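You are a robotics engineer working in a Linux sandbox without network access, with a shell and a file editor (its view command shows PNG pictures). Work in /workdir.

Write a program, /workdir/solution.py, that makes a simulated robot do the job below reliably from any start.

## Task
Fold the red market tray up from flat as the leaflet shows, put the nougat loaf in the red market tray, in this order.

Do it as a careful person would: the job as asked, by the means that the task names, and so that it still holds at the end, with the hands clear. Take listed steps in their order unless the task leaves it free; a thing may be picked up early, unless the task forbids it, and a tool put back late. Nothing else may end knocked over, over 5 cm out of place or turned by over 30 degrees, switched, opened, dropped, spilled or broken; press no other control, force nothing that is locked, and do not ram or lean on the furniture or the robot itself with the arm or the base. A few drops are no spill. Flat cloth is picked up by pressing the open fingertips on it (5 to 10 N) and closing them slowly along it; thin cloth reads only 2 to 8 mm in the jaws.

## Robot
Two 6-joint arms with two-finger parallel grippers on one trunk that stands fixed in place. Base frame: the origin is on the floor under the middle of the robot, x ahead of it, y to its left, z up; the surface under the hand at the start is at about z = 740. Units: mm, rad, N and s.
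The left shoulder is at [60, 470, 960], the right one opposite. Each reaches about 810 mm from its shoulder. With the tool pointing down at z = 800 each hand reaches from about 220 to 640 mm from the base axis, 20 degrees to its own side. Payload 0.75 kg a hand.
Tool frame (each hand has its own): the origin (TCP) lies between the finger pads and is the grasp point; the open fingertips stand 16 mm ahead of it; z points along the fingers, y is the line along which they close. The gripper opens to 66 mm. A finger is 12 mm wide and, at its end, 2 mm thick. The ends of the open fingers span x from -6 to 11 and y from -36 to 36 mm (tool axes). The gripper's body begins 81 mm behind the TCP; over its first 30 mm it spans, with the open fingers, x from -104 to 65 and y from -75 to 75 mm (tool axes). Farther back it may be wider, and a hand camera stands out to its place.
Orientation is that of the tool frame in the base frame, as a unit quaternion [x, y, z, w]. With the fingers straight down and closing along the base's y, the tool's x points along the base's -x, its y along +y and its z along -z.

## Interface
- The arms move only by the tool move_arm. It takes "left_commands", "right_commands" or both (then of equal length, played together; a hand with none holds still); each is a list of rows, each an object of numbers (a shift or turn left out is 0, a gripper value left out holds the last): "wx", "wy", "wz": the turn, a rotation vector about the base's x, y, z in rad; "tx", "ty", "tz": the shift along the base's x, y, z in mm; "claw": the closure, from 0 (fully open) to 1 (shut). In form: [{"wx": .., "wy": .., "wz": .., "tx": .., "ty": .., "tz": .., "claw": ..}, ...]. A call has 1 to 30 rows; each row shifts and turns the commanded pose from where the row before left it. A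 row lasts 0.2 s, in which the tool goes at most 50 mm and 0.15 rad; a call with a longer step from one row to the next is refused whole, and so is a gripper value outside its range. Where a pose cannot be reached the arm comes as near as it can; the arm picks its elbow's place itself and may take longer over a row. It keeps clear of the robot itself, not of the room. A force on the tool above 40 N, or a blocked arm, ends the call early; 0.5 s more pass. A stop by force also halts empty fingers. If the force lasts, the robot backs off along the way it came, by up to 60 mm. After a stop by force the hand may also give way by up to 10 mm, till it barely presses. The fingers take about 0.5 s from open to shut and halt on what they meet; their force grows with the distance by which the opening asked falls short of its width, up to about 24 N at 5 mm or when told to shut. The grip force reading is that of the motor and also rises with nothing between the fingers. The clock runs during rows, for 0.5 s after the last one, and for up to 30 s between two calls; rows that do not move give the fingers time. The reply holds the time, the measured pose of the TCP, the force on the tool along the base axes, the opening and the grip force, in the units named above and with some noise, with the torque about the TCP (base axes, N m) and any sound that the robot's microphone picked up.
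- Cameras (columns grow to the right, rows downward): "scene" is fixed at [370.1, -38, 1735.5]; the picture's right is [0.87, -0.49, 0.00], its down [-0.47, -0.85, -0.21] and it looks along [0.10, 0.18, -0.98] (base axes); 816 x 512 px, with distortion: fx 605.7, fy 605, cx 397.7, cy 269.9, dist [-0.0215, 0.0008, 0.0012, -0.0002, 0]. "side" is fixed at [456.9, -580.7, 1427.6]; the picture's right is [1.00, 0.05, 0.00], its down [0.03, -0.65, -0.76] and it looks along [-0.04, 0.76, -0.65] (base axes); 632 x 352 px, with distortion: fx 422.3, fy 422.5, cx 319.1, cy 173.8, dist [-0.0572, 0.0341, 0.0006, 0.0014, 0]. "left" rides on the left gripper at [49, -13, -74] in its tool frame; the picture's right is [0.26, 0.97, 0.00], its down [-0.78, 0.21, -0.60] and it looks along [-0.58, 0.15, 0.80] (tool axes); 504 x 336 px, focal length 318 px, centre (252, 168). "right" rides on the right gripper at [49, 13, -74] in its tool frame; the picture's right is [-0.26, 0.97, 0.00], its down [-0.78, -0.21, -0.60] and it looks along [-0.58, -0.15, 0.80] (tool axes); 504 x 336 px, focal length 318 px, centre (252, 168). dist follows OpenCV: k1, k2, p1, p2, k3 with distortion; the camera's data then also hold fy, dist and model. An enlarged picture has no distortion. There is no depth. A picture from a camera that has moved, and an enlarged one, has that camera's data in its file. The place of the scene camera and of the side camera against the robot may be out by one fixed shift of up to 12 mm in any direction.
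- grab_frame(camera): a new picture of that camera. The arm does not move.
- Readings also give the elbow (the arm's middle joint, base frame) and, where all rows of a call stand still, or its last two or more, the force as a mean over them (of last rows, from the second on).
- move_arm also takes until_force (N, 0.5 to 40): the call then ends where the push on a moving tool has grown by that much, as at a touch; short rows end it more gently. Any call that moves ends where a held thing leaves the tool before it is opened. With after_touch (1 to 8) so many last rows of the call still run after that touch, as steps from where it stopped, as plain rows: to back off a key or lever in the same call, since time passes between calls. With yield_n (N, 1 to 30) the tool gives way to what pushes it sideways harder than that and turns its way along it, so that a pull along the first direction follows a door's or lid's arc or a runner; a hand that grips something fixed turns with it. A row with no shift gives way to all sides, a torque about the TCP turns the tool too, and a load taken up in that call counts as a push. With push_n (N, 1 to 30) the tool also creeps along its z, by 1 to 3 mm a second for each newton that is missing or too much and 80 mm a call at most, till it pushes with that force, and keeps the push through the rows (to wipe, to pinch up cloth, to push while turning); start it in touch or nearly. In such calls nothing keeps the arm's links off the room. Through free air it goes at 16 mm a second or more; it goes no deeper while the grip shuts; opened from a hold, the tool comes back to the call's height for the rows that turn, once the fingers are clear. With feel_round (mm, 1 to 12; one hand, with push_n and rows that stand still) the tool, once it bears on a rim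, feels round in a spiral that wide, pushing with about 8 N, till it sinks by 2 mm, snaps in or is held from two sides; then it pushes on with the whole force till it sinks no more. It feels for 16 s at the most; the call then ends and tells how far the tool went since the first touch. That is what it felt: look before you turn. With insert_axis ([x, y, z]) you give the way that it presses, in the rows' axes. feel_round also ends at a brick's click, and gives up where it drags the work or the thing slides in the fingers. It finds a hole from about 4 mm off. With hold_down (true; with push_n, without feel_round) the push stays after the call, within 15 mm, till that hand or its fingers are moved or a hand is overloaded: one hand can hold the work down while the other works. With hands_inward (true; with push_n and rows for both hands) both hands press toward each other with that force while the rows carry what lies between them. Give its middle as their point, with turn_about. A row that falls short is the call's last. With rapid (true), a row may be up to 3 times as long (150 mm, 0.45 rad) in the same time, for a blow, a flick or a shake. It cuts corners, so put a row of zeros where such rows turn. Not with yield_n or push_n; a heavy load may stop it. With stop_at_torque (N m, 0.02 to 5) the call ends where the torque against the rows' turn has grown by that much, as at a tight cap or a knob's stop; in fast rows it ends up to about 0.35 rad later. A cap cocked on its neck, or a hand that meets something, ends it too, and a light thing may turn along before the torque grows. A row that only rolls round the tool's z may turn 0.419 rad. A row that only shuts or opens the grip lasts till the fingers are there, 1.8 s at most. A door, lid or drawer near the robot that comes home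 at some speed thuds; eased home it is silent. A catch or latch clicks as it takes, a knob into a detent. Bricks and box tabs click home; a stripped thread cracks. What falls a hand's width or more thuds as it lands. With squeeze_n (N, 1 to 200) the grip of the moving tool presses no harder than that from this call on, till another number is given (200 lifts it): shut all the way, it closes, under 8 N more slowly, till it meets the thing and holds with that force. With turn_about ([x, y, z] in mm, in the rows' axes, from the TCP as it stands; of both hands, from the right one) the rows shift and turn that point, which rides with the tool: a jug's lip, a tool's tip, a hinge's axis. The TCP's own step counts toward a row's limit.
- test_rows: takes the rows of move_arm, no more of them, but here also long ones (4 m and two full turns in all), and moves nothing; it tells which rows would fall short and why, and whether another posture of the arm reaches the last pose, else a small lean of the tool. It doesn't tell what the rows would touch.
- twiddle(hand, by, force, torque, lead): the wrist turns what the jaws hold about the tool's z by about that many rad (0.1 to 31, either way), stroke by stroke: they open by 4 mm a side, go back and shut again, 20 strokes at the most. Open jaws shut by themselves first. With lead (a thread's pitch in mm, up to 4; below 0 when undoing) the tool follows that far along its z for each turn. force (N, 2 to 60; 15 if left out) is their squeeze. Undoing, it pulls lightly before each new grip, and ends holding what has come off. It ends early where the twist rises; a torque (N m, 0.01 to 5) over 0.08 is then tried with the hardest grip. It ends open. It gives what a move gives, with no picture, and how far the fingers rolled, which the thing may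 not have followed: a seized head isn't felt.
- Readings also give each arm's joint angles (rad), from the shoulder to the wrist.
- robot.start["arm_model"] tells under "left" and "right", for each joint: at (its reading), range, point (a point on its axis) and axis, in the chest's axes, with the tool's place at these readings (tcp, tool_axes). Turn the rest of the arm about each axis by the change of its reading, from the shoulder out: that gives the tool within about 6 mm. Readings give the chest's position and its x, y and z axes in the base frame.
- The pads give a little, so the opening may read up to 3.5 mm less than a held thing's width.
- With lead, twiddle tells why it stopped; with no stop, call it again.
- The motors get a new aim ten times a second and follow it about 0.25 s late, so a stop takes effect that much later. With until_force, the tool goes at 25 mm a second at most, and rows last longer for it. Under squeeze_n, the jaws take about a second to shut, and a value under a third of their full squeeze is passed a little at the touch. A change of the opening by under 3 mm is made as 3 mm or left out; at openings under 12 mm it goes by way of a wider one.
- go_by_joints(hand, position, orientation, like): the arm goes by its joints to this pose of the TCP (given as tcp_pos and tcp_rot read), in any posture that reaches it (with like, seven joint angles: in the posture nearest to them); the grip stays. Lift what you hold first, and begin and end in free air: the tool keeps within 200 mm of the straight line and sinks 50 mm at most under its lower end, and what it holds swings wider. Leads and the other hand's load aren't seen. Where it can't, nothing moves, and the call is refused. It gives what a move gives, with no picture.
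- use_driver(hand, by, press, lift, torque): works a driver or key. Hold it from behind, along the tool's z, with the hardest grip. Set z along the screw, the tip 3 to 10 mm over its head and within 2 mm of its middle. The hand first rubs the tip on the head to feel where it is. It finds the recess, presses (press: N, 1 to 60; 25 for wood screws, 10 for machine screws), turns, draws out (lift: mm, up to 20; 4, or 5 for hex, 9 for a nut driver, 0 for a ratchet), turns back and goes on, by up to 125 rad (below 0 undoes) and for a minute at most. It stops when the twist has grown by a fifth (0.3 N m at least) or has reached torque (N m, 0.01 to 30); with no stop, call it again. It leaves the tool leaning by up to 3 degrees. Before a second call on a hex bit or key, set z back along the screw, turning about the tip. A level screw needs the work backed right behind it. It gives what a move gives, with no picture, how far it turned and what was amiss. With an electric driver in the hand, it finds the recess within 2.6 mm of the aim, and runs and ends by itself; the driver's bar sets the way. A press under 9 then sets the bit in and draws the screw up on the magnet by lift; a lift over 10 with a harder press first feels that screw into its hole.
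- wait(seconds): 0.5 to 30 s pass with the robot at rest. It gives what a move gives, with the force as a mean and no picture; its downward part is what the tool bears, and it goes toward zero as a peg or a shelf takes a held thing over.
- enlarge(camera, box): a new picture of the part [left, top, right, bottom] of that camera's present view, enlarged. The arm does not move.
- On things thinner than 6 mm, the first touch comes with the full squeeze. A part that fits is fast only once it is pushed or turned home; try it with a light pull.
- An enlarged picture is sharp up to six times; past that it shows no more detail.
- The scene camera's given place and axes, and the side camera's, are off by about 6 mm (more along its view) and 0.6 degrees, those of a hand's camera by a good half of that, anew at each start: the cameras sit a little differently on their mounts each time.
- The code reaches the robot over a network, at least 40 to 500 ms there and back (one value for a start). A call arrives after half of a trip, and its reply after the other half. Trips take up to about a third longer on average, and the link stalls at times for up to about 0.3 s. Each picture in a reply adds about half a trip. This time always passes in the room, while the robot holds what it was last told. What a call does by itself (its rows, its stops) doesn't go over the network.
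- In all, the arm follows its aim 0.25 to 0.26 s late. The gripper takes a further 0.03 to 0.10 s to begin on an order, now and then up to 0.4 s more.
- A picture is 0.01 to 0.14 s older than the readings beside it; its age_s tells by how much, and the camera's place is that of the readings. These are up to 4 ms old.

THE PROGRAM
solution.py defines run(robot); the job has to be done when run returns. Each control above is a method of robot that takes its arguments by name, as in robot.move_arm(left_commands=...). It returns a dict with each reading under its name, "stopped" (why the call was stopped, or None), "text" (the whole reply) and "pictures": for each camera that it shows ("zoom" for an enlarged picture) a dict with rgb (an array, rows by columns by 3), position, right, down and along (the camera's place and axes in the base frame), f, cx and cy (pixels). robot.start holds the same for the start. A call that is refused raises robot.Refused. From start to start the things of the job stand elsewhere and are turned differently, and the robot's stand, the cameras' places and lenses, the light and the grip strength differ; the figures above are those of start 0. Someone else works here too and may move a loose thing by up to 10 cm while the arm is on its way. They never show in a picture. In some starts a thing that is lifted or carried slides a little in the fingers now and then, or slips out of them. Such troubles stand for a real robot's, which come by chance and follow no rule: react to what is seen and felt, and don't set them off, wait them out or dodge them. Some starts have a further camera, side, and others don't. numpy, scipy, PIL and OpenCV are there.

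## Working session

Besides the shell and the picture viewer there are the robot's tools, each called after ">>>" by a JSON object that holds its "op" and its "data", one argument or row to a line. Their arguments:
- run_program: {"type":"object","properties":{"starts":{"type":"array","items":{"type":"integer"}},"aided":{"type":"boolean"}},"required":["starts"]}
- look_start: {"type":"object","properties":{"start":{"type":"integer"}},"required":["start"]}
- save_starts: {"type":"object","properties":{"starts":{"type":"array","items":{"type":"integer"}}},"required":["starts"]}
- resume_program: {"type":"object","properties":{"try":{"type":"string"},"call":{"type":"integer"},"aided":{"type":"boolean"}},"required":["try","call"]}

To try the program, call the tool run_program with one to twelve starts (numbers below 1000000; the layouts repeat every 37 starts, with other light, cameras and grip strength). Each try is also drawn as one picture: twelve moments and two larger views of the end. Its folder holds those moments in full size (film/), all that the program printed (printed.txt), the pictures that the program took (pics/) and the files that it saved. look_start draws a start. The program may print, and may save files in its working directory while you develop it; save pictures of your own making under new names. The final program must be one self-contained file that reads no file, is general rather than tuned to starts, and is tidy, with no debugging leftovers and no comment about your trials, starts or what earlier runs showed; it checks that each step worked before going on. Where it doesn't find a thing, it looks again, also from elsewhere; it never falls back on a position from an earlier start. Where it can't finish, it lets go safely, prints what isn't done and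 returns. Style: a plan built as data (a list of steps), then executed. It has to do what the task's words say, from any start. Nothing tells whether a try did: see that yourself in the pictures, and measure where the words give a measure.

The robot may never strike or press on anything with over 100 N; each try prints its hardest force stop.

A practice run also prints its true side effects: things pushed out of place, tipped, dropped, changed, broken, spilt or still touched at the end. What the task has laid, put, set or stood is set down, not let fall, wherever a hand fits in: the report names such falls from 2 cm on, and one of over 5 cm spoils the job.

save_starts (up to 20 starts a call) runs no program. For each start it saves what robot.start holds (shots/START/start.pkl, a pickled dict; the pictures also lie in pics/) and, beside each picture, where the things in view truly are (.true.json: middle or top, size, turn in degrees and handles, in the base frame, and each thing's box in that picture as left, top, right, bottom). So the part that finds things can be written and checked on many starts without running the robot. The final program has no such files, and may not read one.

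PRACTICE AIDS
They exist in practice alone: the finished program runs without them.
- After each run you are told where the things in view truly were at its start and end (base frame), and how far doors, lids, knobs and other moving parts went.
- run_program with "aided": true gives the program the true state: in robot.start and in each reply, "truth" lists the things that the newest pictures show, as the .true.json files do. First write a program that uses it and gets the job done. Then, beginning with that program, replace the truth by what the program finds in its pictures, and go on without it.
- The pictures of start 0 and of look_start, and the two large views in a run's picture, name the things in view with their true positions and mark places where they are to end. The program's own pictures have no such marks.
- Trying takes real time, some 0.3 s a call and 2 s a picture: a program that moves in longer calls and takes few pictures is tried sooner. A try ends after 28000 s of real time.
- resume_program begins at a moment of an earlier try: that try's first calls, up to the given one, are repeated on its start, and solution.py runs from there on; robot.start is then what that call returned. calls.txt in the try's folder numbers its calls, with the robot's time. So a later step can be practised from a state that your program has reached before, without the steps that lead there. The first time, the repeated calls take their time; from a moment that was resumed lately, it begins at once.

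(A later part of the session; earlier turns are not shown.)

```bash
cd /workdir && ls . dev src runs && cat src/a_core.py
```

```text
.:
dev
pics
runs
shots
solution.py
src
start0

dev:
L
a.png
an1.py
an2.py
dbg.py
e1.py
e10.py
e11.py
e12.py
e13.py
e14.py
e15.py
e2.py
e3.py
e4.py
e5.py
e6.py
e7.py
e8.py
e9.py
fit1.py
fit2.py
kin.py
lib0.py
lib1.py
lib2.py
mk.py
mont.py
pnp.py
rect.py
s0.png
s1.png
s2.png
sheet.py
t1.py
t2.py
top.py

runs:
003_start14
004_start0
005_start1
006_start1
007_start1
007_start21
008_start28
009_start25
010_start3
011_start3
012_start28
013_start28
014_start28
015_start1
016_start1
016_start9
017_start1
018_start1
019_start1
020_start1
021_start1
022_start1
023_start1

src:
a_core.py
b_vision.py
c_skills.py
"""Fold the red market tray up from flat and put the nougat loaf into it.

Lengths are in mm, forces in N and angles in degrees (joint angles in rad).
A pose is a 4 x 4 matrix.
"""
from collections import namedtuple

import cv2
import numpy as np
from scipy.ndimage import map_coordinates
from scipy.optimize import least_squares
from scipy.spatial.transform import Rotation

TABLE = 740.0
HANDS = ("left", "right")


class Failed(Exception):
    """A step could not be done."""


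# ---------------------------------------------------------------- poses

def vec(*values):
    return np.array(values, float)


def shift(x=0.0, y=0.0, z=0.0):
    pose = np.eye(4)
    pose[:3, 3] = x, y, z
    return pose


def turn(rotvec):
    pose = np.eye(4)
    pose[:3, :3] = cv2.Rodrigues(np.array(rotvec, float))[0]
    return pose


def rot_x(degrees):
    return turn([np.radians(degrees), 0, 0])


def rot_y(degrees):
    return turn([0, np.radians(degrees), 0])


def rot_z(degrees):
    return turn([0, 0, np.radians(degrees)])


def inverse(pose):
    return np.linalg.inv(pose)


def carry(pose, points):
    return np.asarray(points, float) @ pose[:3, :3].T + pose[:3, 3]


def difference(to, start):
    """Shift and rotation vector, in base axes, that lead from one pose to another."""
    rotvec = Rotation.from_matrix(to[:3, :3] @ start[:3, :3].T).as_rotvec()
    return np.r_[to[:3, 3] - start[:3, 3], rotvec]


def displaced(pose, step):
    """The pose after a shift and a turn about its own origin, both in base axes."""
    moved = turn(step[3:]) @ pose
    moved[:3, 3] = pose[:3, 3] + step[:3]
    return moved


def wrap(degrees, period=360):
    return (degrees + period / 2) % period - period / 2


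DOWN = np.diag([-1.0, 1.0, -1.0, 1.0])      # fingers straight down, closing along y
TIP = vec(0, 0, 16)                         # between the fingertips, in the tool frame
OPEN = 66.0


# ---------------------------------------------------------------- arms

# A waypoint: the pose of the working point of the tool, the force that it is to exert
# there (base axes) and the opening of the jaws.
Way = namedtuple("Way", "pose force opening", defaults=(None, None))


class Arm:
    """Kinematics of one arm, with the give and the friction of its joints."""

    JOINTS = [0, 1, 3, 4, 5, 6]
    STIFFNESS = vec(43, 265, 227, 10.4, 37, 10.4)               # N m / rad
    DEAD_BAND = vec(1.9, 12.4, 6.8, 3.8, 2.9, 3.2) / 1000       # rad

    def __init__(self, name, start):
        model = start["arm_model"][name]
        chest = np.round(start["chest position"])
        self.name = name
        self.side = 1 if name == "left" else -1
        self.home = np.array(model["at"])[self.JOINTS]
        self.limits = np.array(model["range"])[self.JOINTS]
        self.points = np.array(model["point"])[self.JOINTS] + chest
        self.axes = np.array(model["axis"], float)[self.JOINTS]
        self.axes /= np.linalg.norm(self.axes, axis=1)[:, None]
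        self.home_tool = shift(*(model["tcp"] + chest)) @ turn(
            Rotation.from_matrix(np.transpose(model["tool_axes"])).as_rotvec())
        self.zero = np.zeros(6)         # what the joint readings are off by
        self.slack = np.zeros(6)        # the side of its dead band that each joint is on
        self.trim = np.zeros(6)         # what the tool was off by after the latest free moves
        self.read(start)
        self.mount = inverse(self.reading) @ camera_pose(start["pictures"][name])
        self.command = shift(*self.reading[:3, 3] + vec(0, 0, 7)) @ DOWN
        self.aim = self.tool

    def read(self, reply):
        rotvec = Rotation.from_quat(reply[self.name + "_tcp_rot"]).as_rotvec()
        self.reading = shift(*reply[self.name + "_tcp_pos"]) @ turn(rotvec)
        self.angles = self.solve(self.reading, np.array(reply[self.name + "_joint angles"])[self.JOINTS])
        self.force = np.array(reply[self.name + "_ft_force"])
        self.moment = np.array(reply[self.name + "_moment"])
        self.opening = reply[self.name + "_grip_width"]

    @property
    def tool(self):
        """Where the tool truly is."""
        return self.forward(self.angles + self.zero)[0]

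    def forward(self, angles):
        """The tool's pose, and a point on and the direction of each joint's axis."""
        pose, points, axes = np.eye(4), [], []
        for point, axis, angle in zip(self.points, self.axes, angles - self.home):
            points.append(carry(pose, point))
            axes.append(pose[:3, :3] @ axis)
            pose = pose @ shift(*point) @ turn(axis * angle) @ shift(*-point)
        return pose @ self.home_tool, np.array(points), np.array(axes)

    def solve(self, pose, angles):
        for _ in range(40):
            tool, points, axes = self.forward(angles)
            error = difference(pose, tool)
            if np.abs(error[:3]).max() < 0.01 and np.abs(error[3:]).max() < 5e-5:
                break
            jacobian = np.c_[np.cross(axes, tool[:3, 3] - points), axes].T
            step = np.linalg.lstsq(jacobian, error, rcond=None)[0]
            angles = angles + step * min(1, 0.3 / np.abs(step).max())
        return angles

    def stretch(self, tool):
        """Distance of the wrist from the shoulder; the arm is straight at about 600."""
        return np.linalg.norm(carry(tool, [0, 0, -200]) - self.points[1])

    def command_for(self, angles, force, point):
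        """The pose to command so that the joints rest at these angles and exert the force."""
        tool, points, axes = self.forward(angles)
        loads = [((points[2] + points[4]) / 2, vec(0, 0, 10.0), 3),
                 (points[4] + 0.45 * (tool[:3, 3] - points[4]), vec(0, 0, 1.57), 6)]
        if force is not None:
            loads.append((carry(tool, point), force, 6))
        torque = np.zeros(6)
        for place, load, n in loads:
            torque[:n] += np.sum(np.cross(place - points[:n], load) * axes[:n], axis=1) / 1000
        aim = angles - self.zero + self.DEAD_BAND * self.slack + torque / self.STIFFNESS
        return displaced(self.forward(aim)[0], -self.trim)

    def plan(self, ways, point, step):
        """Commanded poses and openings, row by row, that take the working point along the ways."""
        angles = self.solve(self.aim, self.angles + self.zero)
        here, rows = self.aim @ shift(*point), []
        for way in ways:
            whole = difference(way.pose, here)
            count = int(np.ceil(max(np.linalg.norm(whole[:3]) / step, np.linalg.norm(whole[3:]) / 0.11, 1)))
            for i in range(1, count + 1):
                self.aim = displaced(here, whole * i / count) @ shift(*-point)
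                before, angles = angles, self.solve(self.aim, angles)
                self.slack = np.clip(self.slack + (angles - before) / 0.001, -1, 1)
                if way.force is not None and way.force[2] < 0:
                    self.slack[1] = 1
                rows.append((self.command_for(angles, way.force, point), way.opening))
            here = way.pose
        return rows

    def row(self, command, opening):
        step = difference(command, self.command)
        step[:3] *= min(1, 49 / (np.linalg.norm(step[:3]) + 1e-9))
        step[3:] *= min(1, 0.149 / (np.linalg.norm(step[3:]) + 1e-9))
        self.command = displaced(self.command, step)
        row = dict(zip(("tx", "ty", "tz", "wx", "wy", "wz"), map(float, step)))
        if opening is not None:
            row["claw"] = float(np.clip(1 - opening / OPEN, 0, 1))
        return row


class Rig:
    """Both arms and the cameras."""

    def __init__(self, robot):
        self.robot = robot
        self.arms = {name: Arm(name, robot.start) for name in HANDS}
        self.left, self.right = self.arms.values()
        self.scene_error = np.zeros(6)
        self.reply = robot.start

    def take(self, reply):
        self.reply = reply
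        if "left_tcp_pos" in reply:
            for arm in self.arms.values():
                arm.read(reply)
        return reply

    def move(self, paths, point=TIP, step=30, rest=0, free=False, **options):
        """Lead the arms along their ways. A free move touches nothing and refines the trim."""
        rows = {}
        for arm, ways in paths.items():
            if free:
                arm.aim = arm.tool
            rows[arm] = arm.plan(ways, np.asarray(point, float), step)
        count = max(map(len, rows.values())) + rest + free
        for first in range(0, count, 30):
            commands = {arm.name + "_commands": [arm.row(*planned[min(i, len(planned) - 1)])
                                                 for i in range(first, min(count, first + 30))]
                        for arm, planned in rows.items()}
            if self.take(self.robot.move_arm(**commands, **options))["stopped"]:
                for arm in paths:
                    arm.command, arm.aim, arm.trim = arm.reading, arm.tool, np.zeros(6)
                return False
        if free:
            for arm in paths:
                arm.trim += 0.7 * difference(arm.tool, arm.aim)
        return True

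    def hand_view(self, arm):
        picture = self.take(self.robot.grab_frame(camera=arm.name))["pictures"][arm.name]
        return View(picture, arm.tool @ arm.mount)

    def scene_view(self, centre=None, radius=None):
        """The whole scene without distortion, or the part of it round a place."""
        camera = self.robot.start["pictures"]["scene"]
        height, width = camera["rgb"].shape[:2]
        box = [0, 0, width, height]
        if centre is not None:
            x, y, z = carry(inverse(camera_pose(camera)), centre)
            half = min(radius * camera["f"] / z, height / 2) * vec(width / height, 1)
            middle = np.clip(vec(camera["cx"], camera["cy"]) + camera["f"] * vec(x, y) / z,
                             half, vec(width, height) - half)
            box = [int(v) for v in (*(middle - half), *(middle + half))]
        picture = self.take(self.robot.enlarge(camera="scene", box=box))["pictures"]["zoom"]
        return View(picture, displaced(camera_pose(picture), self.scene_error))
```

```bash
cd /workdir && cat src/b_vision.py && cat src/c_skills.py
```

```text
# ---------------------------------------------------------------- pictures

def camera_pose(picture):
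    axes = np.transpose([picture["right"], picture["down"], picture["along"]])
    return shift(*picture["position"]) @ turn(Rotation.from_matrix(axes).as_rotvec())


class View:
    """A picture without distortion, its camera, and what is card and what is table in it."""

    def __init__(self, picture, pose):
        self.pose = pose
        self.focal = picture["f"]
        self.centre = vec(picture["cx"], picture["cy"]) - 0.5
        self.rgb = picture["rgb"].astype(np.float32)
        red, green, blue = np.moveaxis(self.rgb, 2, 0)
        self.redness = red - (green + blue) / 2
        self.card = self.redness > 0.35 * red + 8
        self.light = green / np.percentile(green[~self.card], 80)

    def project(self, points, pose=None):
        local = carry(inverse(self.pose if pose is None else pose), points)
        return self.centre + self.focal * local[..., :2] / np.maximum(local[..., 2:], 1)

    def sample(self, image, pixels):
        return map_coordinates(image, [pixels[..., 1], pixels[..., 0]], order=1, cval=np.nan)


# ---------------------------------------------------------------- the tray

# The tray's frame lies on the table under the middle of the floor, x along the tray.
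CARD = 2.0                          # thickness
HALF_LENGTH, HALF_WIDTH = 90.5, 52.0
HEIGHT = 47.0
EAR_CREASE, TOP_CREASE, INNER_CREASE, FLAP_END = 88.5, 137.5, 142.0, 188.1

Panel = namedtuple("Panel", "parent crease outward corners")


def blank_panels():
    """The panels of the flat blank. Ends are numbered by the sign of x, sides by that of y."""
    def mirrored(half):
        return [(x, y) for x, y in half] + [(x, -y) for x, y in reversed(half)]

    panels = {"floor": Panel(None, None, None, np.array(mirrored([(-90.5, 52), (90.5, 52)])))}
    for side in (1, -1):
        corners = np.array([(-88.7, 52), (88.7, 52), (88.7, 99.1), (-88.7, 99.1)]) * (1, side)
        panels["wall", side] = Panel("floor", vec(0, side * HALF_WIDTH, 1), vec(0, side, 0), corners)
        for end in (1, -1):
            corners = np.array([(88.5, 54), (133.4, 54), (136.4, 57), (136.4, 81.5), (111, 96), (88.5, 97.5)])
            panels["ear", end, side] = Panel(("wall", side), vec(end * EAR_CREASE, 0, 1), vec(end, 0, 0),
                                             corners * (end, side))
    for end in (1, -1):
        parent = "floor"
        for name, half in (("outer", [(HALF_LENGTH, 53), (138.5, 53)]),
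                           ("top", [(TOP_CREASE, 50), (INNER_CREASE, 49.8)]),
                           ("inner", [(INNER_CREASE, 49.8), (FLAP_END, 46.8)])):
            panels[name, end] = Panel(parent, vec(end * half[0][0], 0, 1), vec(end, 0, 0),
                                      np.array(mirrored(half)) * (end, 1))
            parent = name, end
    return panels


def rim_samples(corners, spacing=4.0):
    """Points along the edges of a panel, on its two faces, and the direction of the edge."""
    points, directions = [], []
    for a, b in zip(corners, np.roll(corners, -1, axis=0)):
        length = np.linalg.norm(b - a)
        for t in np.arange(3, length - 2, spacing) / length:
            x, y = a + (b - a) * t
            if not (abs(x) > FLAP_END - 0.1 and 15 < abs(y) < 40):      # the tabs stand out here
                points.append([(x, y, 0.1), (x, y, CARD - 0.1)])
                directions.append((*(b - a) / length, 0))
    return np.array(points), np.array(directions)


PANELS = blank_panels()
CREASES = [name for name in PANELS if name != "floor"]
RIMS = {name: rim_samples(panel.corners) for name, panel in PANELS.items()}


class Tray:
    """Where the tray is and how far each crease is folded: x, y, yaw and the crease angles."""

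    def __init__(self, values):
        self.values = np.array(values, float)

    def __getitem__(self, crease):
        return self.values[3 + CREASES.index(crease)]

    def __setitem__(self, crease, angle):
        self.values[3 + CREASES.index(crease)] = angle

    @property
    def pose(self):
        x, y, yaw = self.values[:3]
        return shift(x, y, TABLE) @ rot_z(yaw)

    def placed(self):
        """For each panel, the pose that takes its points from the flat blank to the base frame."""
        poses = {"floor": self.pose}
        for name, angle in zip(CREASES, self.values[3:]):
            parent, crease, outward, _ = PANELS[name]
            fold = turn(vec(outward[1], -outward[0], 0) * np.radians(angle))
            poses[name] = poses[parent] @ shift(*crease) @ fold @ shift(*-crease)
        return poses

    def rim(self):
        poses = self.placed()
        return (np.concatenate([carry(poses[name], RIMS[name][0]) for name in PANELS]),
                np.concatenate([RIMS[name][1] @ poses[name][:3, :3].T for name in PANELS]))

    def silhouette(self, project, shape):
        mask = np.zeros(shape, np.uint8)
        for name, pose in self.placed().items():
            corners = [(x, y, z) for x, y in PANELS[name].corners for z in (0, CARD)]
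            pixels = np.clip(project(carry(pose, corners)), -4000, 4000)
            cv2.fillConvexPoly(mask, cv2.convexHull(np.int32(pixels * 8)), 1, shift=3)
        return mask


def match_outline(view, pose, tray, reach):
    """Pair points on the tray's outline with the card's edge, looked for within reach pixels."""
    points, directions = tray.rim()
    pixels = view.project(points, pose)
    along = view.project(points[:, 0] + directions, pose) - pixels[:, 0]
    normals = along[:, ::-1] * (1, -1) / (np.linalg.norm(along, axis=1)[:, None] + 1e-9)
    mask = tray.silhouette(lambda p: view.project(p, pose), view.card.shape).astype(np.float32)
    middle, half = pixels.mean(axis=1), np.abs(np.sum((pixels[:, 1] - pixels[:, 0]) * normals, axis=1)) / 2
    ahead, behind = (view.sample(mask, middle + normals * sign * (half + 3)[:, None]) for sign in (1, -1))
    normals *= np.where(ahead < 0.1, 1, -1)[:, None]
    index = np.flatnonzero((ahead < 0.1) & (behind > 0.9) | (behind < 0.1) & (ahead > 0.9))
    normals = normals[index]
    face = np.argmax(np.sum(pixels[index] * normals[:, None], axis=2), axis=1)
    pixels = pixels[index, face]

    steps = np.arange(-reach - 4, reach + 7)
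    lines = pixels[:, None] + normals[:, None] * steps[:, None]
    redness, light = view.sample(view.redness, lines), view.sample(view.light, lines)
    card = view.sample(view.card.astype(np.float32), lines)
    i = np.arange(3, len(steps) - 6)
    level = (redness[:, i - 3] + redness[:, i + 4]) / 2
    edge = ((redness[:, i] >= level) & (redness[:, i + 1] < level) & (card[:, i - 3] > 0.9)
            & (redness[:, i + 4] < 0.35 * redness[:, i - 3]) & (light[:, i + 5] > 0.55))
    offsets = np.where(edge, steps[i] + (redness[:, i] - level) / (redness[:, i] - redness[:, i + 1] + 1e-6), 1e3)
    offsets = offsets[np.arange(len(index)), np.abs(offsets).argmin(axis=1)]
    found = np.abs(offsets) <= reach
    return index[found], face[found], normals[found], (pixels + normals * offsets[:, None])[found]


Fit = namedtuple("Fit", "tray camera covariance count")


def fit_outline(views, tray, doubt, camera_doubt=(0, 0), reaches=(20, 12, 8, 5, 3, 3)):
    """Fit the tray's values, and a step of the camera, to the card's edges in the views.

    The doubts are the standard deviations of the first guess; 0 keeps a value as it is."""
    doubt = np.r_[doubt, np.repeat(camera_doubt, 3)]
    free = np.flatnonzero(doubt)

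    def unpack(x):
        change = np.zeros(len(doubt))
        change[free] = x * doubt[free]
        return Tray(tray.values + change[:-6]), change[-6:]

    def misses(x):
        model, step = unpack(x)
        points = model.rim()[0]
        return np.concatenate([np.sum((view.project(points[index, face], displaced(view.pose, step)) - edge) * normals, 1)
                               for view, (index, face, normals, edge) in zip(views, pairs)])

    x = np.zeros(len(free))
    for reach in reaches:
        model, step = unpack(x)
        pairs = [match_outline(view, displaced(view.pose, step), model, reach) for view in views]
        scale, miss = max(0.5, reach / 6), misses(x)
        jacobian = np.transpose([(misses(x + 1e-3 * unit) - miss) / 1e-3 for unit in np.eye(len(x))])
        for _ in range(4):
            weight = 0.25 / (scale ** 2 + miss ** 2)
            information = jacobian.T @ (jacobian * weight[:, None]) + np.eye(len(x))
            change = -np.linalg.solve(information, jacobian.T @ (weight * miss) + x)
            x, miss = x + change, miss + jacobian @ change
    covariance = np.zeros((len(doubt), len(doubt)))
    covariance[np.ix_(free, free)] = np.linalg.inv(information) * np.outer(doubt[free], doubt[free])
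    return Fit(*unpack(x), covariance, int(np.sum(np.abs(miss) < 1)))


def search_tray(view, tray, yaws, cell=4.0):
    """The place and yaw at which the tray, folded as it is, covers the red in the view best."""
    xs, ys = np.arange(50, 850, cell), np.arange(-500, 650, cell)
    grid = np.stack([*np.meshgrid(xs, ys, indexing="ij"), np.full((len(xs), len(ys)), TABLE)], axis=2)
    evidence = np.where(view.card, 1, -1.0 * (view.light > 0.55)).astype(np.float32)
    evidence = np.nan_to_num(view.sample(evidence, view.project(grid)))
    eye, half = view.pose[:3, 3], int(210 / cell)

    def shadow(points):
        """Where points appear on the table, in cells from the corner of the template."""
        on_table = eye + (points - eye) * (TABLE - eye[2]) / (points[:, 2:] - eye[2])
        return (on_table[:, :2] - tray.values[:2])[:, ::-1] / cell + half

    best = []
    for yaw in yaws:
        template = Tray([*tray.values[:2], yaw, *tray.values[3:]]).silhouette(shadow, (2 * half + 1,) * 2)
        score = cv2.filter2D(evidence, -1, template / np.float32(template.sum()), borderType=cv2.BORDER_CONSTANT)
        i, j = np.unravel_index(score.argmax(), score.shape)
        best.append((score[i, j], xs[i], ys[j], yaw))
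    score, *place = max(best)
    return Tray([*place, *tray.values[3:]]), score


def doubts(place=0.0, yaw=0.0, creases=0.0, **_):
    return np.r_[place, place, yaw, np.broadcast_to(creases, len(CREASES))]


# ---------------------------------------------------------------- calibration

Sight = namedtuple("Sight", "arm angles camera weight")


def sight_of(arm, view, blank):
    """The pose of a hand's camera against the flat blank, or None where too little of it shows."""
    fit = fit_outline([view], blank, doubts(), (15, 0.07), (60, 45, 30, 20, 12, 8, 5, 3, 3))
    if fit.count < 50:
        return None
    floor = np.diag(vec(0.2, 0.2, 0.2, 0.001, 0.001, 0.001) ** 2)
    weight = np.linalg.cholesky(np.linalg.inv(fit.covariance[-6:, -6:] / 4 + floor)).T
    return Sight(arm, arm.angles, inverse(blank.pose) @ displaced(view.pose, fit.camera), weight @ np.kron(np.eye(2), blank.pose[:3, :3]))


def calibrate(arms, mounts, groups):
    """Fit joint zeros, camera mounts and the blank's place to groups of (blank, sights of it)."""
    doubt = np.r_[np.tile(np.r_[np.radians(vec(1, 1, 1, 2, 2, 2)), 5, 5, 5, [0.007] * 3], len(arms)),
                  np.tile([15, 15, 2], len(groups))]

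    def unpack(x):
        x = x * doubt
        hands = {arm: (x[12 * i:12 * i + 6], displaced(mounts[arm], x[12 * i + 6:12 * i + 12]))
                 for i, arm in enumerate(arms)}
        return hands, [blank.values[:3] + change for (blank, _), change in zip(groups, x[12 * len(arms):].reshape(-1, 3))]

    def misses(x):
        hands, places = unpack(x)
        found = [x]
        for (_, sights), place in zip(groups, places):
            to_blank = inverse(Tray(place).pose)
            for arm, angles, camera, weight in sights:
                zero, mount = hands[arm]
                found.append(weight @ difference(to_blank @ arm.forward(angles + zero)[0] @ mount, camera))
        return np.concatenate(found)

    result = least_squares(misses, np.zeros(len(doubt)), loss="soft_l1", f_scale=2.5, max_nfev=15)
    hands, places = unpack(result.x)
    for arm in arms:
        arm.zero, arm.mount = hands[arm]
        arm.aim = arm.tool
    return places, np.sqrt(np.mean(result.fun[len(doubt):] ** 2))


# ---------------------------------------------------------------- the job

PARK = {1: shift(300, 430, 960) @ DOWN, -1: shift(300, -430, 960) @ DOWN}
COMFORT = 560.0         # the farthest that a wrist goes from its shoulder


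def downward(newtons):
    return vec(0, 0, -newtons)


class Job:
    def __init__(self, robot):
        self.rig = Rig(robot)
        self.left, self.right = self.rig.left, self.rig.right
        self.mounts = {arm: arm.mount for arm in self.rig.arms.values()}
        self.sights = []
        self.tray = Tray([400, 100] + [0] * (1 + len(CREASES)))

    def park(self, *arms):
        self.rig.move({arm: [Way(PARK[arm.side], opening=OPEN)] for arm in arms}, point=(0, 0, 0), step=40, free=True)

    def find_blank(self):
        view = self.rig.scene_view()
        self.tray, score = search_tray(view, self.tray, np.arange(0, 180, 4))
        self.tray = fit_outline([view], self.tray, doubts(10, 4), reaches=(8, 5, 3, 3)).tray

    def viewpoints(self, arm):
        """Varied poses of the tool from which the hand's camera sees the blank."""
        centre = self.tray.pose[:3, 3]
        towards = centre - arm.points[1]
        bearing = np.degrees(np.arctan2(towards[1], towards[0]))
        for yaw, roll, pitch in ((0, 0, 0), (65, -10, 15), (35, 25, -5), (0, 0, 28), (-35, -25, -5), (-70, 15, 15)):
            for share in (1, 0.8, 0.6, 0.4):
                tool = rot_z(bearing + arm.side * yaw * share) @ rot_x(arm.side * roll) @ rot_y(pitch * share - 25 * (1 - share)) @ DOWN
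                camera = tool @ arm.mount
                tool[:3, 3] = centre - carry(camera, vec(0, -0.1, 1) * 290)
                if arm.stretch(tool) < COMFORT and tool[2, 3] > TABLE + 80 and tool[0, 3] > 220:
                    yield tool
                    break

    def calibrate(self):
        sights = []
        for arm in (self.left, self.right):
            for tool in self.viewpoints(arm):
                self.rig.move({arm: [Way(tool)]}, point=(0, 0, 0), step=40, free=True)
                sights.append(sight_of(arm, self.rig.hand_view(arm), self.tray))
            self.park(arm)
        self.sights.append((self.tray, [sight for sight in sights if sight]))
        places, misfit = calibrate([self.left, self.right], self.mounts, self.sights)
        self.tray = Tray([*places[-1], *self.tray.values[3:]])
        self.park(self.left, self.right)
        view = self.rig.scene_view(self.tray.pose[:3, 3], 230)
        self.rig.scene_error += fit_outline([view], self.tray, doubts(), (10, 0.01), (60, 40, 20, 12, 8, 5, 3)).camera
        return misfit
```

```bash
cd /workdir && cat dev/dbg.py dev/mk.py dev/e14.py dev/e15.py dev/L dev/mont.py
```

```text
import time,pickle
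np.set_printoptions(precision=1, suppress=True, linewidth=200)
LOG=open('log.txt','w'); T0=time.time()
def log(*a): print(*a,file=LOG,flush=True)
def truth(job): return {t['name'].replace('red market tray','').strip():t for t in job.rig.reply.get('truth',[])}
def true_tray(job):
    T=truth(job); t=T['']; y=job.tray.values[2]; y=y+wrap(t['yaw']-y,180); tr=Tray([*t['centre'][:2],y]+[0]*12); fl=1 if abs(wrap(y-t['yaw']))<90 else -1
    for n,x in T.items():
        if 'now' not in x: continue
        e=fl*(1 if 'right' in n else -1); s=fl*(-1 if 'front' in n else 1)
        k=('ear',e,s) if 'ear' in n else ('outer',e) if 'outer' in n else ('top',e) if 'top' in n else ('inner',e) if 'inner' in n else ('wall',s)
        tr[k]=x['now']
    return tr
def nm(k): return k[0][0]+''.join('+-'[i<0] for i in k[1:])
def st(tr): return '@%.0f,%.0f/%.0f '%tuple(tr.values[:3])+' '.join('%s=%.0f'%(nm(k),tr[k]) for k in CREASES if abs(tr[k])>1.5)
def ang(job):
    if '' not in truth(job): return ''
    snd=[l for l in job.rig.reply['text'].split('\n') if 'ound' in l or 'click' in l or 'heard' in l]; tl=truth(job)['']['tilt']
    return st(true_tray(job))+(' tilt%d'%tl if tl else '')+(' '+str(snd) if snd else '')+(' STOP '+job.rig.reply['stopped'][:60] if job.rig.reply.get('stopped') else '')
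def show(job,arm,frame,tag='',point=TIP):
    I=inverse(frame); T=I@arm.tool@shift(*point); e=difference(T,I@arm.aim@shift(*point))
    log(tag,arm.name[0],T[:3,3],'e',e[:3],np.degrees(e[3:]),'F',(I[:3,:3]@arm.force).round().astype(int),'M%.2f'%(I[:3,:3]@arm.moment)[0],'w',arm.opening,ang(job))
def side(job,rad=130,cam='side'):
    c=job.rig.robot.start['pictures'][cam]; x,y,z=carry(inverse(camera_pose(c)),job.tray.pose[:3,3]+[0,0,30]); H,W=c['rgb'].shape[:2]; hh=rad*c['f']/z; hw=hh*W/H
    u=np.clip(c['cx']+c['f']*x/z,hw,W-hw); v=np.clip(c['cy']+c['f']*y/z,hh,H-hh); job.rig.take(job.rig.robot.enlarge(camera=cam,box=[int(u-hw),int(v-hh),int(u+hw),int(v+hh)]))
def save(job,name):
    s=dict(arms={a.name:{k:getattr(a,k).tolist() for k in('zero','slack','trim','mount','command','aim')} for a in job.rig.arms.values()},scene=job.rig.scene_error.tolist(),tray=job.tray.values.tolist(),calls=job.rig.robot.n,extra=getattr(job,'extra',None))
    open(name+'.state','w').write(repr(s)); log('saved',name,'call',job.rig.robot.n,'real %.0f'%(time.time()-T0))
class Count:
    def __init__(s,r,n=0,start=None): s.r=r; s.n=n; s.start=start or r.start; s.Refused=r.Refused
    def __getattr__(s,k):
        def f(**kw): s.n+=1; return getattr(s.r,k)(**kw)
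        return f
def begin(robot):
    if STATE is None: return Job(Count(robot))
    import base64,zlib
    s0=pickle.loads(zlib.decompress(base64.b64decode(START0)))
    for c in s0['pictures'].values(): c['rgb']=np.zeros(c['rgb'],'u1')
    job=Job(Count(robot,STATE['calls'],s0))
    for a in job.rig.arms.values():
        for k,v in STATE['arms'][a.name].items(): setattr(a,k,np.array(v))
    job.rig.scene_error=np.array(STATE['scene']); job.tray=Tray(STATE['tray']); job.rig.take(robot.start); job.extra=STATE['extra']; return job
import sys,glob,pickle,zlib,base64,re,os
os.chdir('/workdir'); src=''.join(open(f).read() for f in sorted(glob.glob('src/[a-y]_*.py')))+open('dev/dbg.py').read(); st='STATE=None\n'
if len(sys.argv)>2:
    d=sorted(glob.glob('runs/'+sys.argv[2]+'*/'+sys.argv[3]+'.state'))[-1]; k=int(re.search(r'start(\d+)',d).group(1)); s0=pickle.load(open(f'shots/{k}/start.pkl','rb'))
    for c in s0['pictures'].values(): c['rgb']=c['rgb'].shape
    s=open(d).read(); st='STATE='+s+'\nSTART0='+repr(base64.b64encode(zlib.compress(pickle.dumps(s0))))+'\n'; print(d,eval(s)['calls'])
open('solution.py','w').write(src+st+open('dev/'+sys.argv[1]+'.py').read())
def look(job,arm,creases=0):
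    v=job.rig.hand_view(arm); f=fit_outline([v],job.tray,doubts(6,2,creases),reaches=(20,12,8,5,3,3)); job.tray=f.tray
def pinch(job,arm,frame,crease,N,SQ,top,hold=0,gap=5,L=47):
    rig=job.rig; F=frame()
    D=(rot_z(180) if F[:2,0]@(arm.points[1]-F[:3,3])[:2]>0 else np.eye(4))@DOWN; sg=D[1,1]; y=33-L-gap
    rig.move({arm:[Way(F@shift(0,y,70)@D,opening=66)]},free=True,squeeze_n=200); look(job,arm); F=frame()
    a=3; T=F@shift(0,y,0)@rot_x(a)@D
    rig.move({arm:[Way(shift(0,0,10)@T)]},free=True)
    rig.move({arm:[Way(T),Way(T,downward(N))]},step=4); Ms=[]
    for a in np.arange(2.3,-1,-.35):
        rig.move({arm:[Way(F@shift(0,y,0)@rot_x(a)@D,downward(N))]}); Ms.append((F[:3,:3].T@arm.moment)[0])
        if Ms[-1]>-.01*N: break
    log('---',crease,'N',N,'SQ',SQ,'a %.1f'%a,np.round(Ms,2).tolist())
    def sh(tag,pt):
        T=inverse(F)@arm.tool@shift(*pt); e=np.degrees(difference(T,D)[3])
        log(tag,T[:3,3],'roll %.1f'%e,'Fz %.0f M %.2f w %.1f g %.1f'%(arm.force[2],(F[:3,:3].T@arm.moment)[0],arm.opening,rig.reply['left_gripper_force']),'ang %.1f'%true_tray(job)[crease],ang(job))
    rig.move({arm:[Way(arm.aim@shift(*TIP),downward(N),48)]},rest=5,squeeze_n=SQ); sh('sq',TIP)
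    pt=vec(0,sg*arm.opening/2,16); P=arm.aim@shift(*pt); P=shift(*carry(inverse(F),P[:3,3])); P[2,3]=1
    rig.move({arm:[Way(F@P@rot_x(a-x)@D,downward(N)) for x in np.linspace(0,top,int(top/2.5)+1)[1:]]},point=pt); sh(top,pt)
    if hold:
        rig.take(rig.robot.wait(seconds=hold)); sh('held',pt)
        rig.move({arm:[Way(F@P@rot_x(a-x)@D,downward(N)) for x in np.linspace(top,top/2,4)]},point=pt); top/=2
    rig.move({arm:[Way(F@P@rot_x(a-top)@D),Way(F@P@shift(0,0,3)@rot_x(a-top)@D,None,66),Way(F@P@shift(0,0,30)@rot_x(a-top)@D)]},point=pt); sh('off',pt)
    job.tray[crease]=true_tray(job)[crease]
def run(robot):
    job=begin(robot); rig,arm=job.rig,job.left
    pinch(job,arm,lambda:job.tray.pose@shift(30,-52,0),('wall',-1),20,12,10,30)
    pinch(job,arm,lambda:job.tray.pose@shift(88.5,68,0)@rot_z(90),('ear',1,1),14,7,35,L=48)
    pinch(job,arm,lambda:job.tray.pose@shift(142,0,0)@rot_z(90),('inner',1),18,10,35,L=46)
    side(job,200)
    for N,step,sgn in((8,4,1),(20,4,-1),(20,12,1),(8,12,-1)):
        tr=true_tray(job); F=tr.pose@shift(-2,4,0)@rot_z(0); D=rot_z(180)@DOWN; r=F[:3,3]-arm.points[1]; t=vec(-r[1],r[0],0)/np.linalg.norm(r[:2])*sgn
        rig.move({arm:[Way(F@shift(0,0,40)@D)]},free=True); rig.move({arm:[Way(F@shift(0,0,1)@D),Way(F@shift(0,0,1)@D,downward(N))]},step=8); p0=arm.tool[:3,3]
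        G=shift(*t*60)@F
        rig.move({arm:[Way(G@shift(0,0,1)@D,downward(N))]},step=step); log(N,step,'tool',(arm.tool[:3,3]-p0)@t,'blank',(true_tray(job).values[:2]-tr.values[:2])@t[:2],arm.force,'r',np.linalg.norm(r[:2]),'z',arm.tool[2,3]-756)
        rig.move({arm:[Way(arm.tool@shift(*TIP)),Way(shift(0,0,40)@arm.tool@shift(*TIP))]})
def look(job,arm,creases=0):
    v=job.rig.hand_view(arm); f=fit_outline([v],job.tray,doubts(6,2,creases),reaches=(20,12,8,5,3,3)); job.tray=f.tray
def pinch(job,arm,frame,crease,N,SQ,top,hold=0,gap=5,L=47):
    rig=job.rig; F=frame()
    D=(rot_z(180) if F[:2,0]@(arm.points[1]-F[:3,3])[:2]>0 else np.eye(4))@DOWN; sg=D[1,1]; y=33-L-gap
    rig.move({arm:[Way(F@shift(0,y,70)@D,opening=66)]},free=True,squeeze_n=200); look(job,arm); F=frame()
    a=3; T=F@shift(0,y,0)@rot_x(a)@D
    rig.move({arm:[Way(shift(0,0,10)@T)]},free=True)
    rig.move({arm:[Way(T),Way(T,downward(N))]},step=4); Ms=[]
    for a in np.arange(2.3,-1,-.35):
        rig.move({arm:[Way(F@shift(0,y,0)@rot_x(a)@D,downward(N))]}); Ms.append((F[:3,:3].T@arm.moment)[0])
        if Ms[-1]>-.01*N: break
    log('---',crease,'N',N,'SQ',SQ,'a %.1f'%a,np.round(Ms,2).tolist())
    def sh(tag,pt):
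        T=inverse(F)@arm.tool@shift(*pt); e=np.degrees(difference(T,D)[3])
        log(tag,T[:3,3],'roll %.1f'%e,'Fz %.0f M %.2f w %.1f g %.1f'%(arm.force[2],(F[:3,:3].T@arm.moment)[0],arm.opening,rig.reply['left_gripper_force']),'ang %.1f'%true_tray(job)[crease],ang(job))
    rig.move({arm:[Way(arm.aim@shift(*TIP),downward(N),48)]},rest=5,squeeze_n=SQ); sh('sq',TIP)
    pt=vec(0,sg*arm.opening/2,16); P=arm.aim@shift(*pt); P=shift(*carry(inverse(F),P[:3,3])); P[2,3]=1
    if not top: rig.move({arm:[Way(arm.aim@shift(*TIP),downward(N),48)]},rest=5,squeeze_n=SQ); sh('sq',TIP)
    for x0 in range(0,top,5):
        rig.move({arm:[Way(F@P@rot_x(a-x)@D,downward(N)) for x in (x0+2.5,x0+5)]},point=pt); sh(x0+5,pt)
        if arm.opening<49.5: top=x0+5; break
    rig.move({arm:[Way(F@P@rot_x(a-top)@D),Way(F@P@shift(0,0,3)@rot_x(a-top)@D,None,66),Way(F@P@shift(0,0,30)@rot_x(a-top)@D)]},point=pt); sh('off',pt)
    job.tray[crease]=true_tray(job)[crease]
def run(robot):
    job=begin(robot); rig,arm=job.rig,job.left
    for N,S in((10,10),(10,14),(14,20)): pinch(job,arm,lambda:job.tray.pose@shift(30,-52,0),('wall',-1),N,S,0)
    pinch(job,arm,lambda:job.tray.pose@shift(30,52,0)@rot_z(180),('wall',1),20,17,35)
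    pinch(job,arm,lambda:job.tray.pose@shift(30,-52,0),('wall',-1),20,22,35)
    save(job,'pre')
#!/bin/bash
cd /workdir; for d in $(ls -d runs/*/ | tail -${1:-1}); do echo $d; cat $d/log.txt; done
import sys,glob,numpy as np,cv2
from PIL import Image
d=sorted(glob.glob('/workdir/runs/*'+(sys.argv[1] if len(sys.argv)>1 and sys.argv[1]!='-' else '')+'*'))[-1]
pat=sys.argv[2] if len(sys.argv)>2 else 'zoom'
cols=int(sys.argv[3]) if len(sys.argv)>3 else 2
w=int(sys.argv[4]) if len(sys.argv)>4 else 600
fs=sorted(f for f in glob.glob(d+'/pics/*.png') if pat in f.split('/')[-1])
if len(sys.argv)>5: fs=eval('fs['+sys.argv[5]+']') if ':' in sys.argv[5] else [fs[int(i)] for i in sys.argv[5].split(',')]
ims=[]
for f in fs:
    im=np.array(Image.open(f).convert('RGB')); im=cv2.resize(im,(w,int(w*0.6)),interpolation=cv2.INTER_AREA)
    im=(255*(im/255)**0.75).astype('uint8')
    cv2.putText(im,f.split('/')[-1][:-4],(3,14),0,0.5,(255,255,0),1); ims.append(im)
while len(ims)%cols: ims.append(np.zeros_like(ims[0]))
Image.fromarray(np.vstack([np.hstack(ims[k:k+cols]) for k in range(0,len(ims),cols)])).save('/workdir/dev/a.png'); print(d,len(fs))
```

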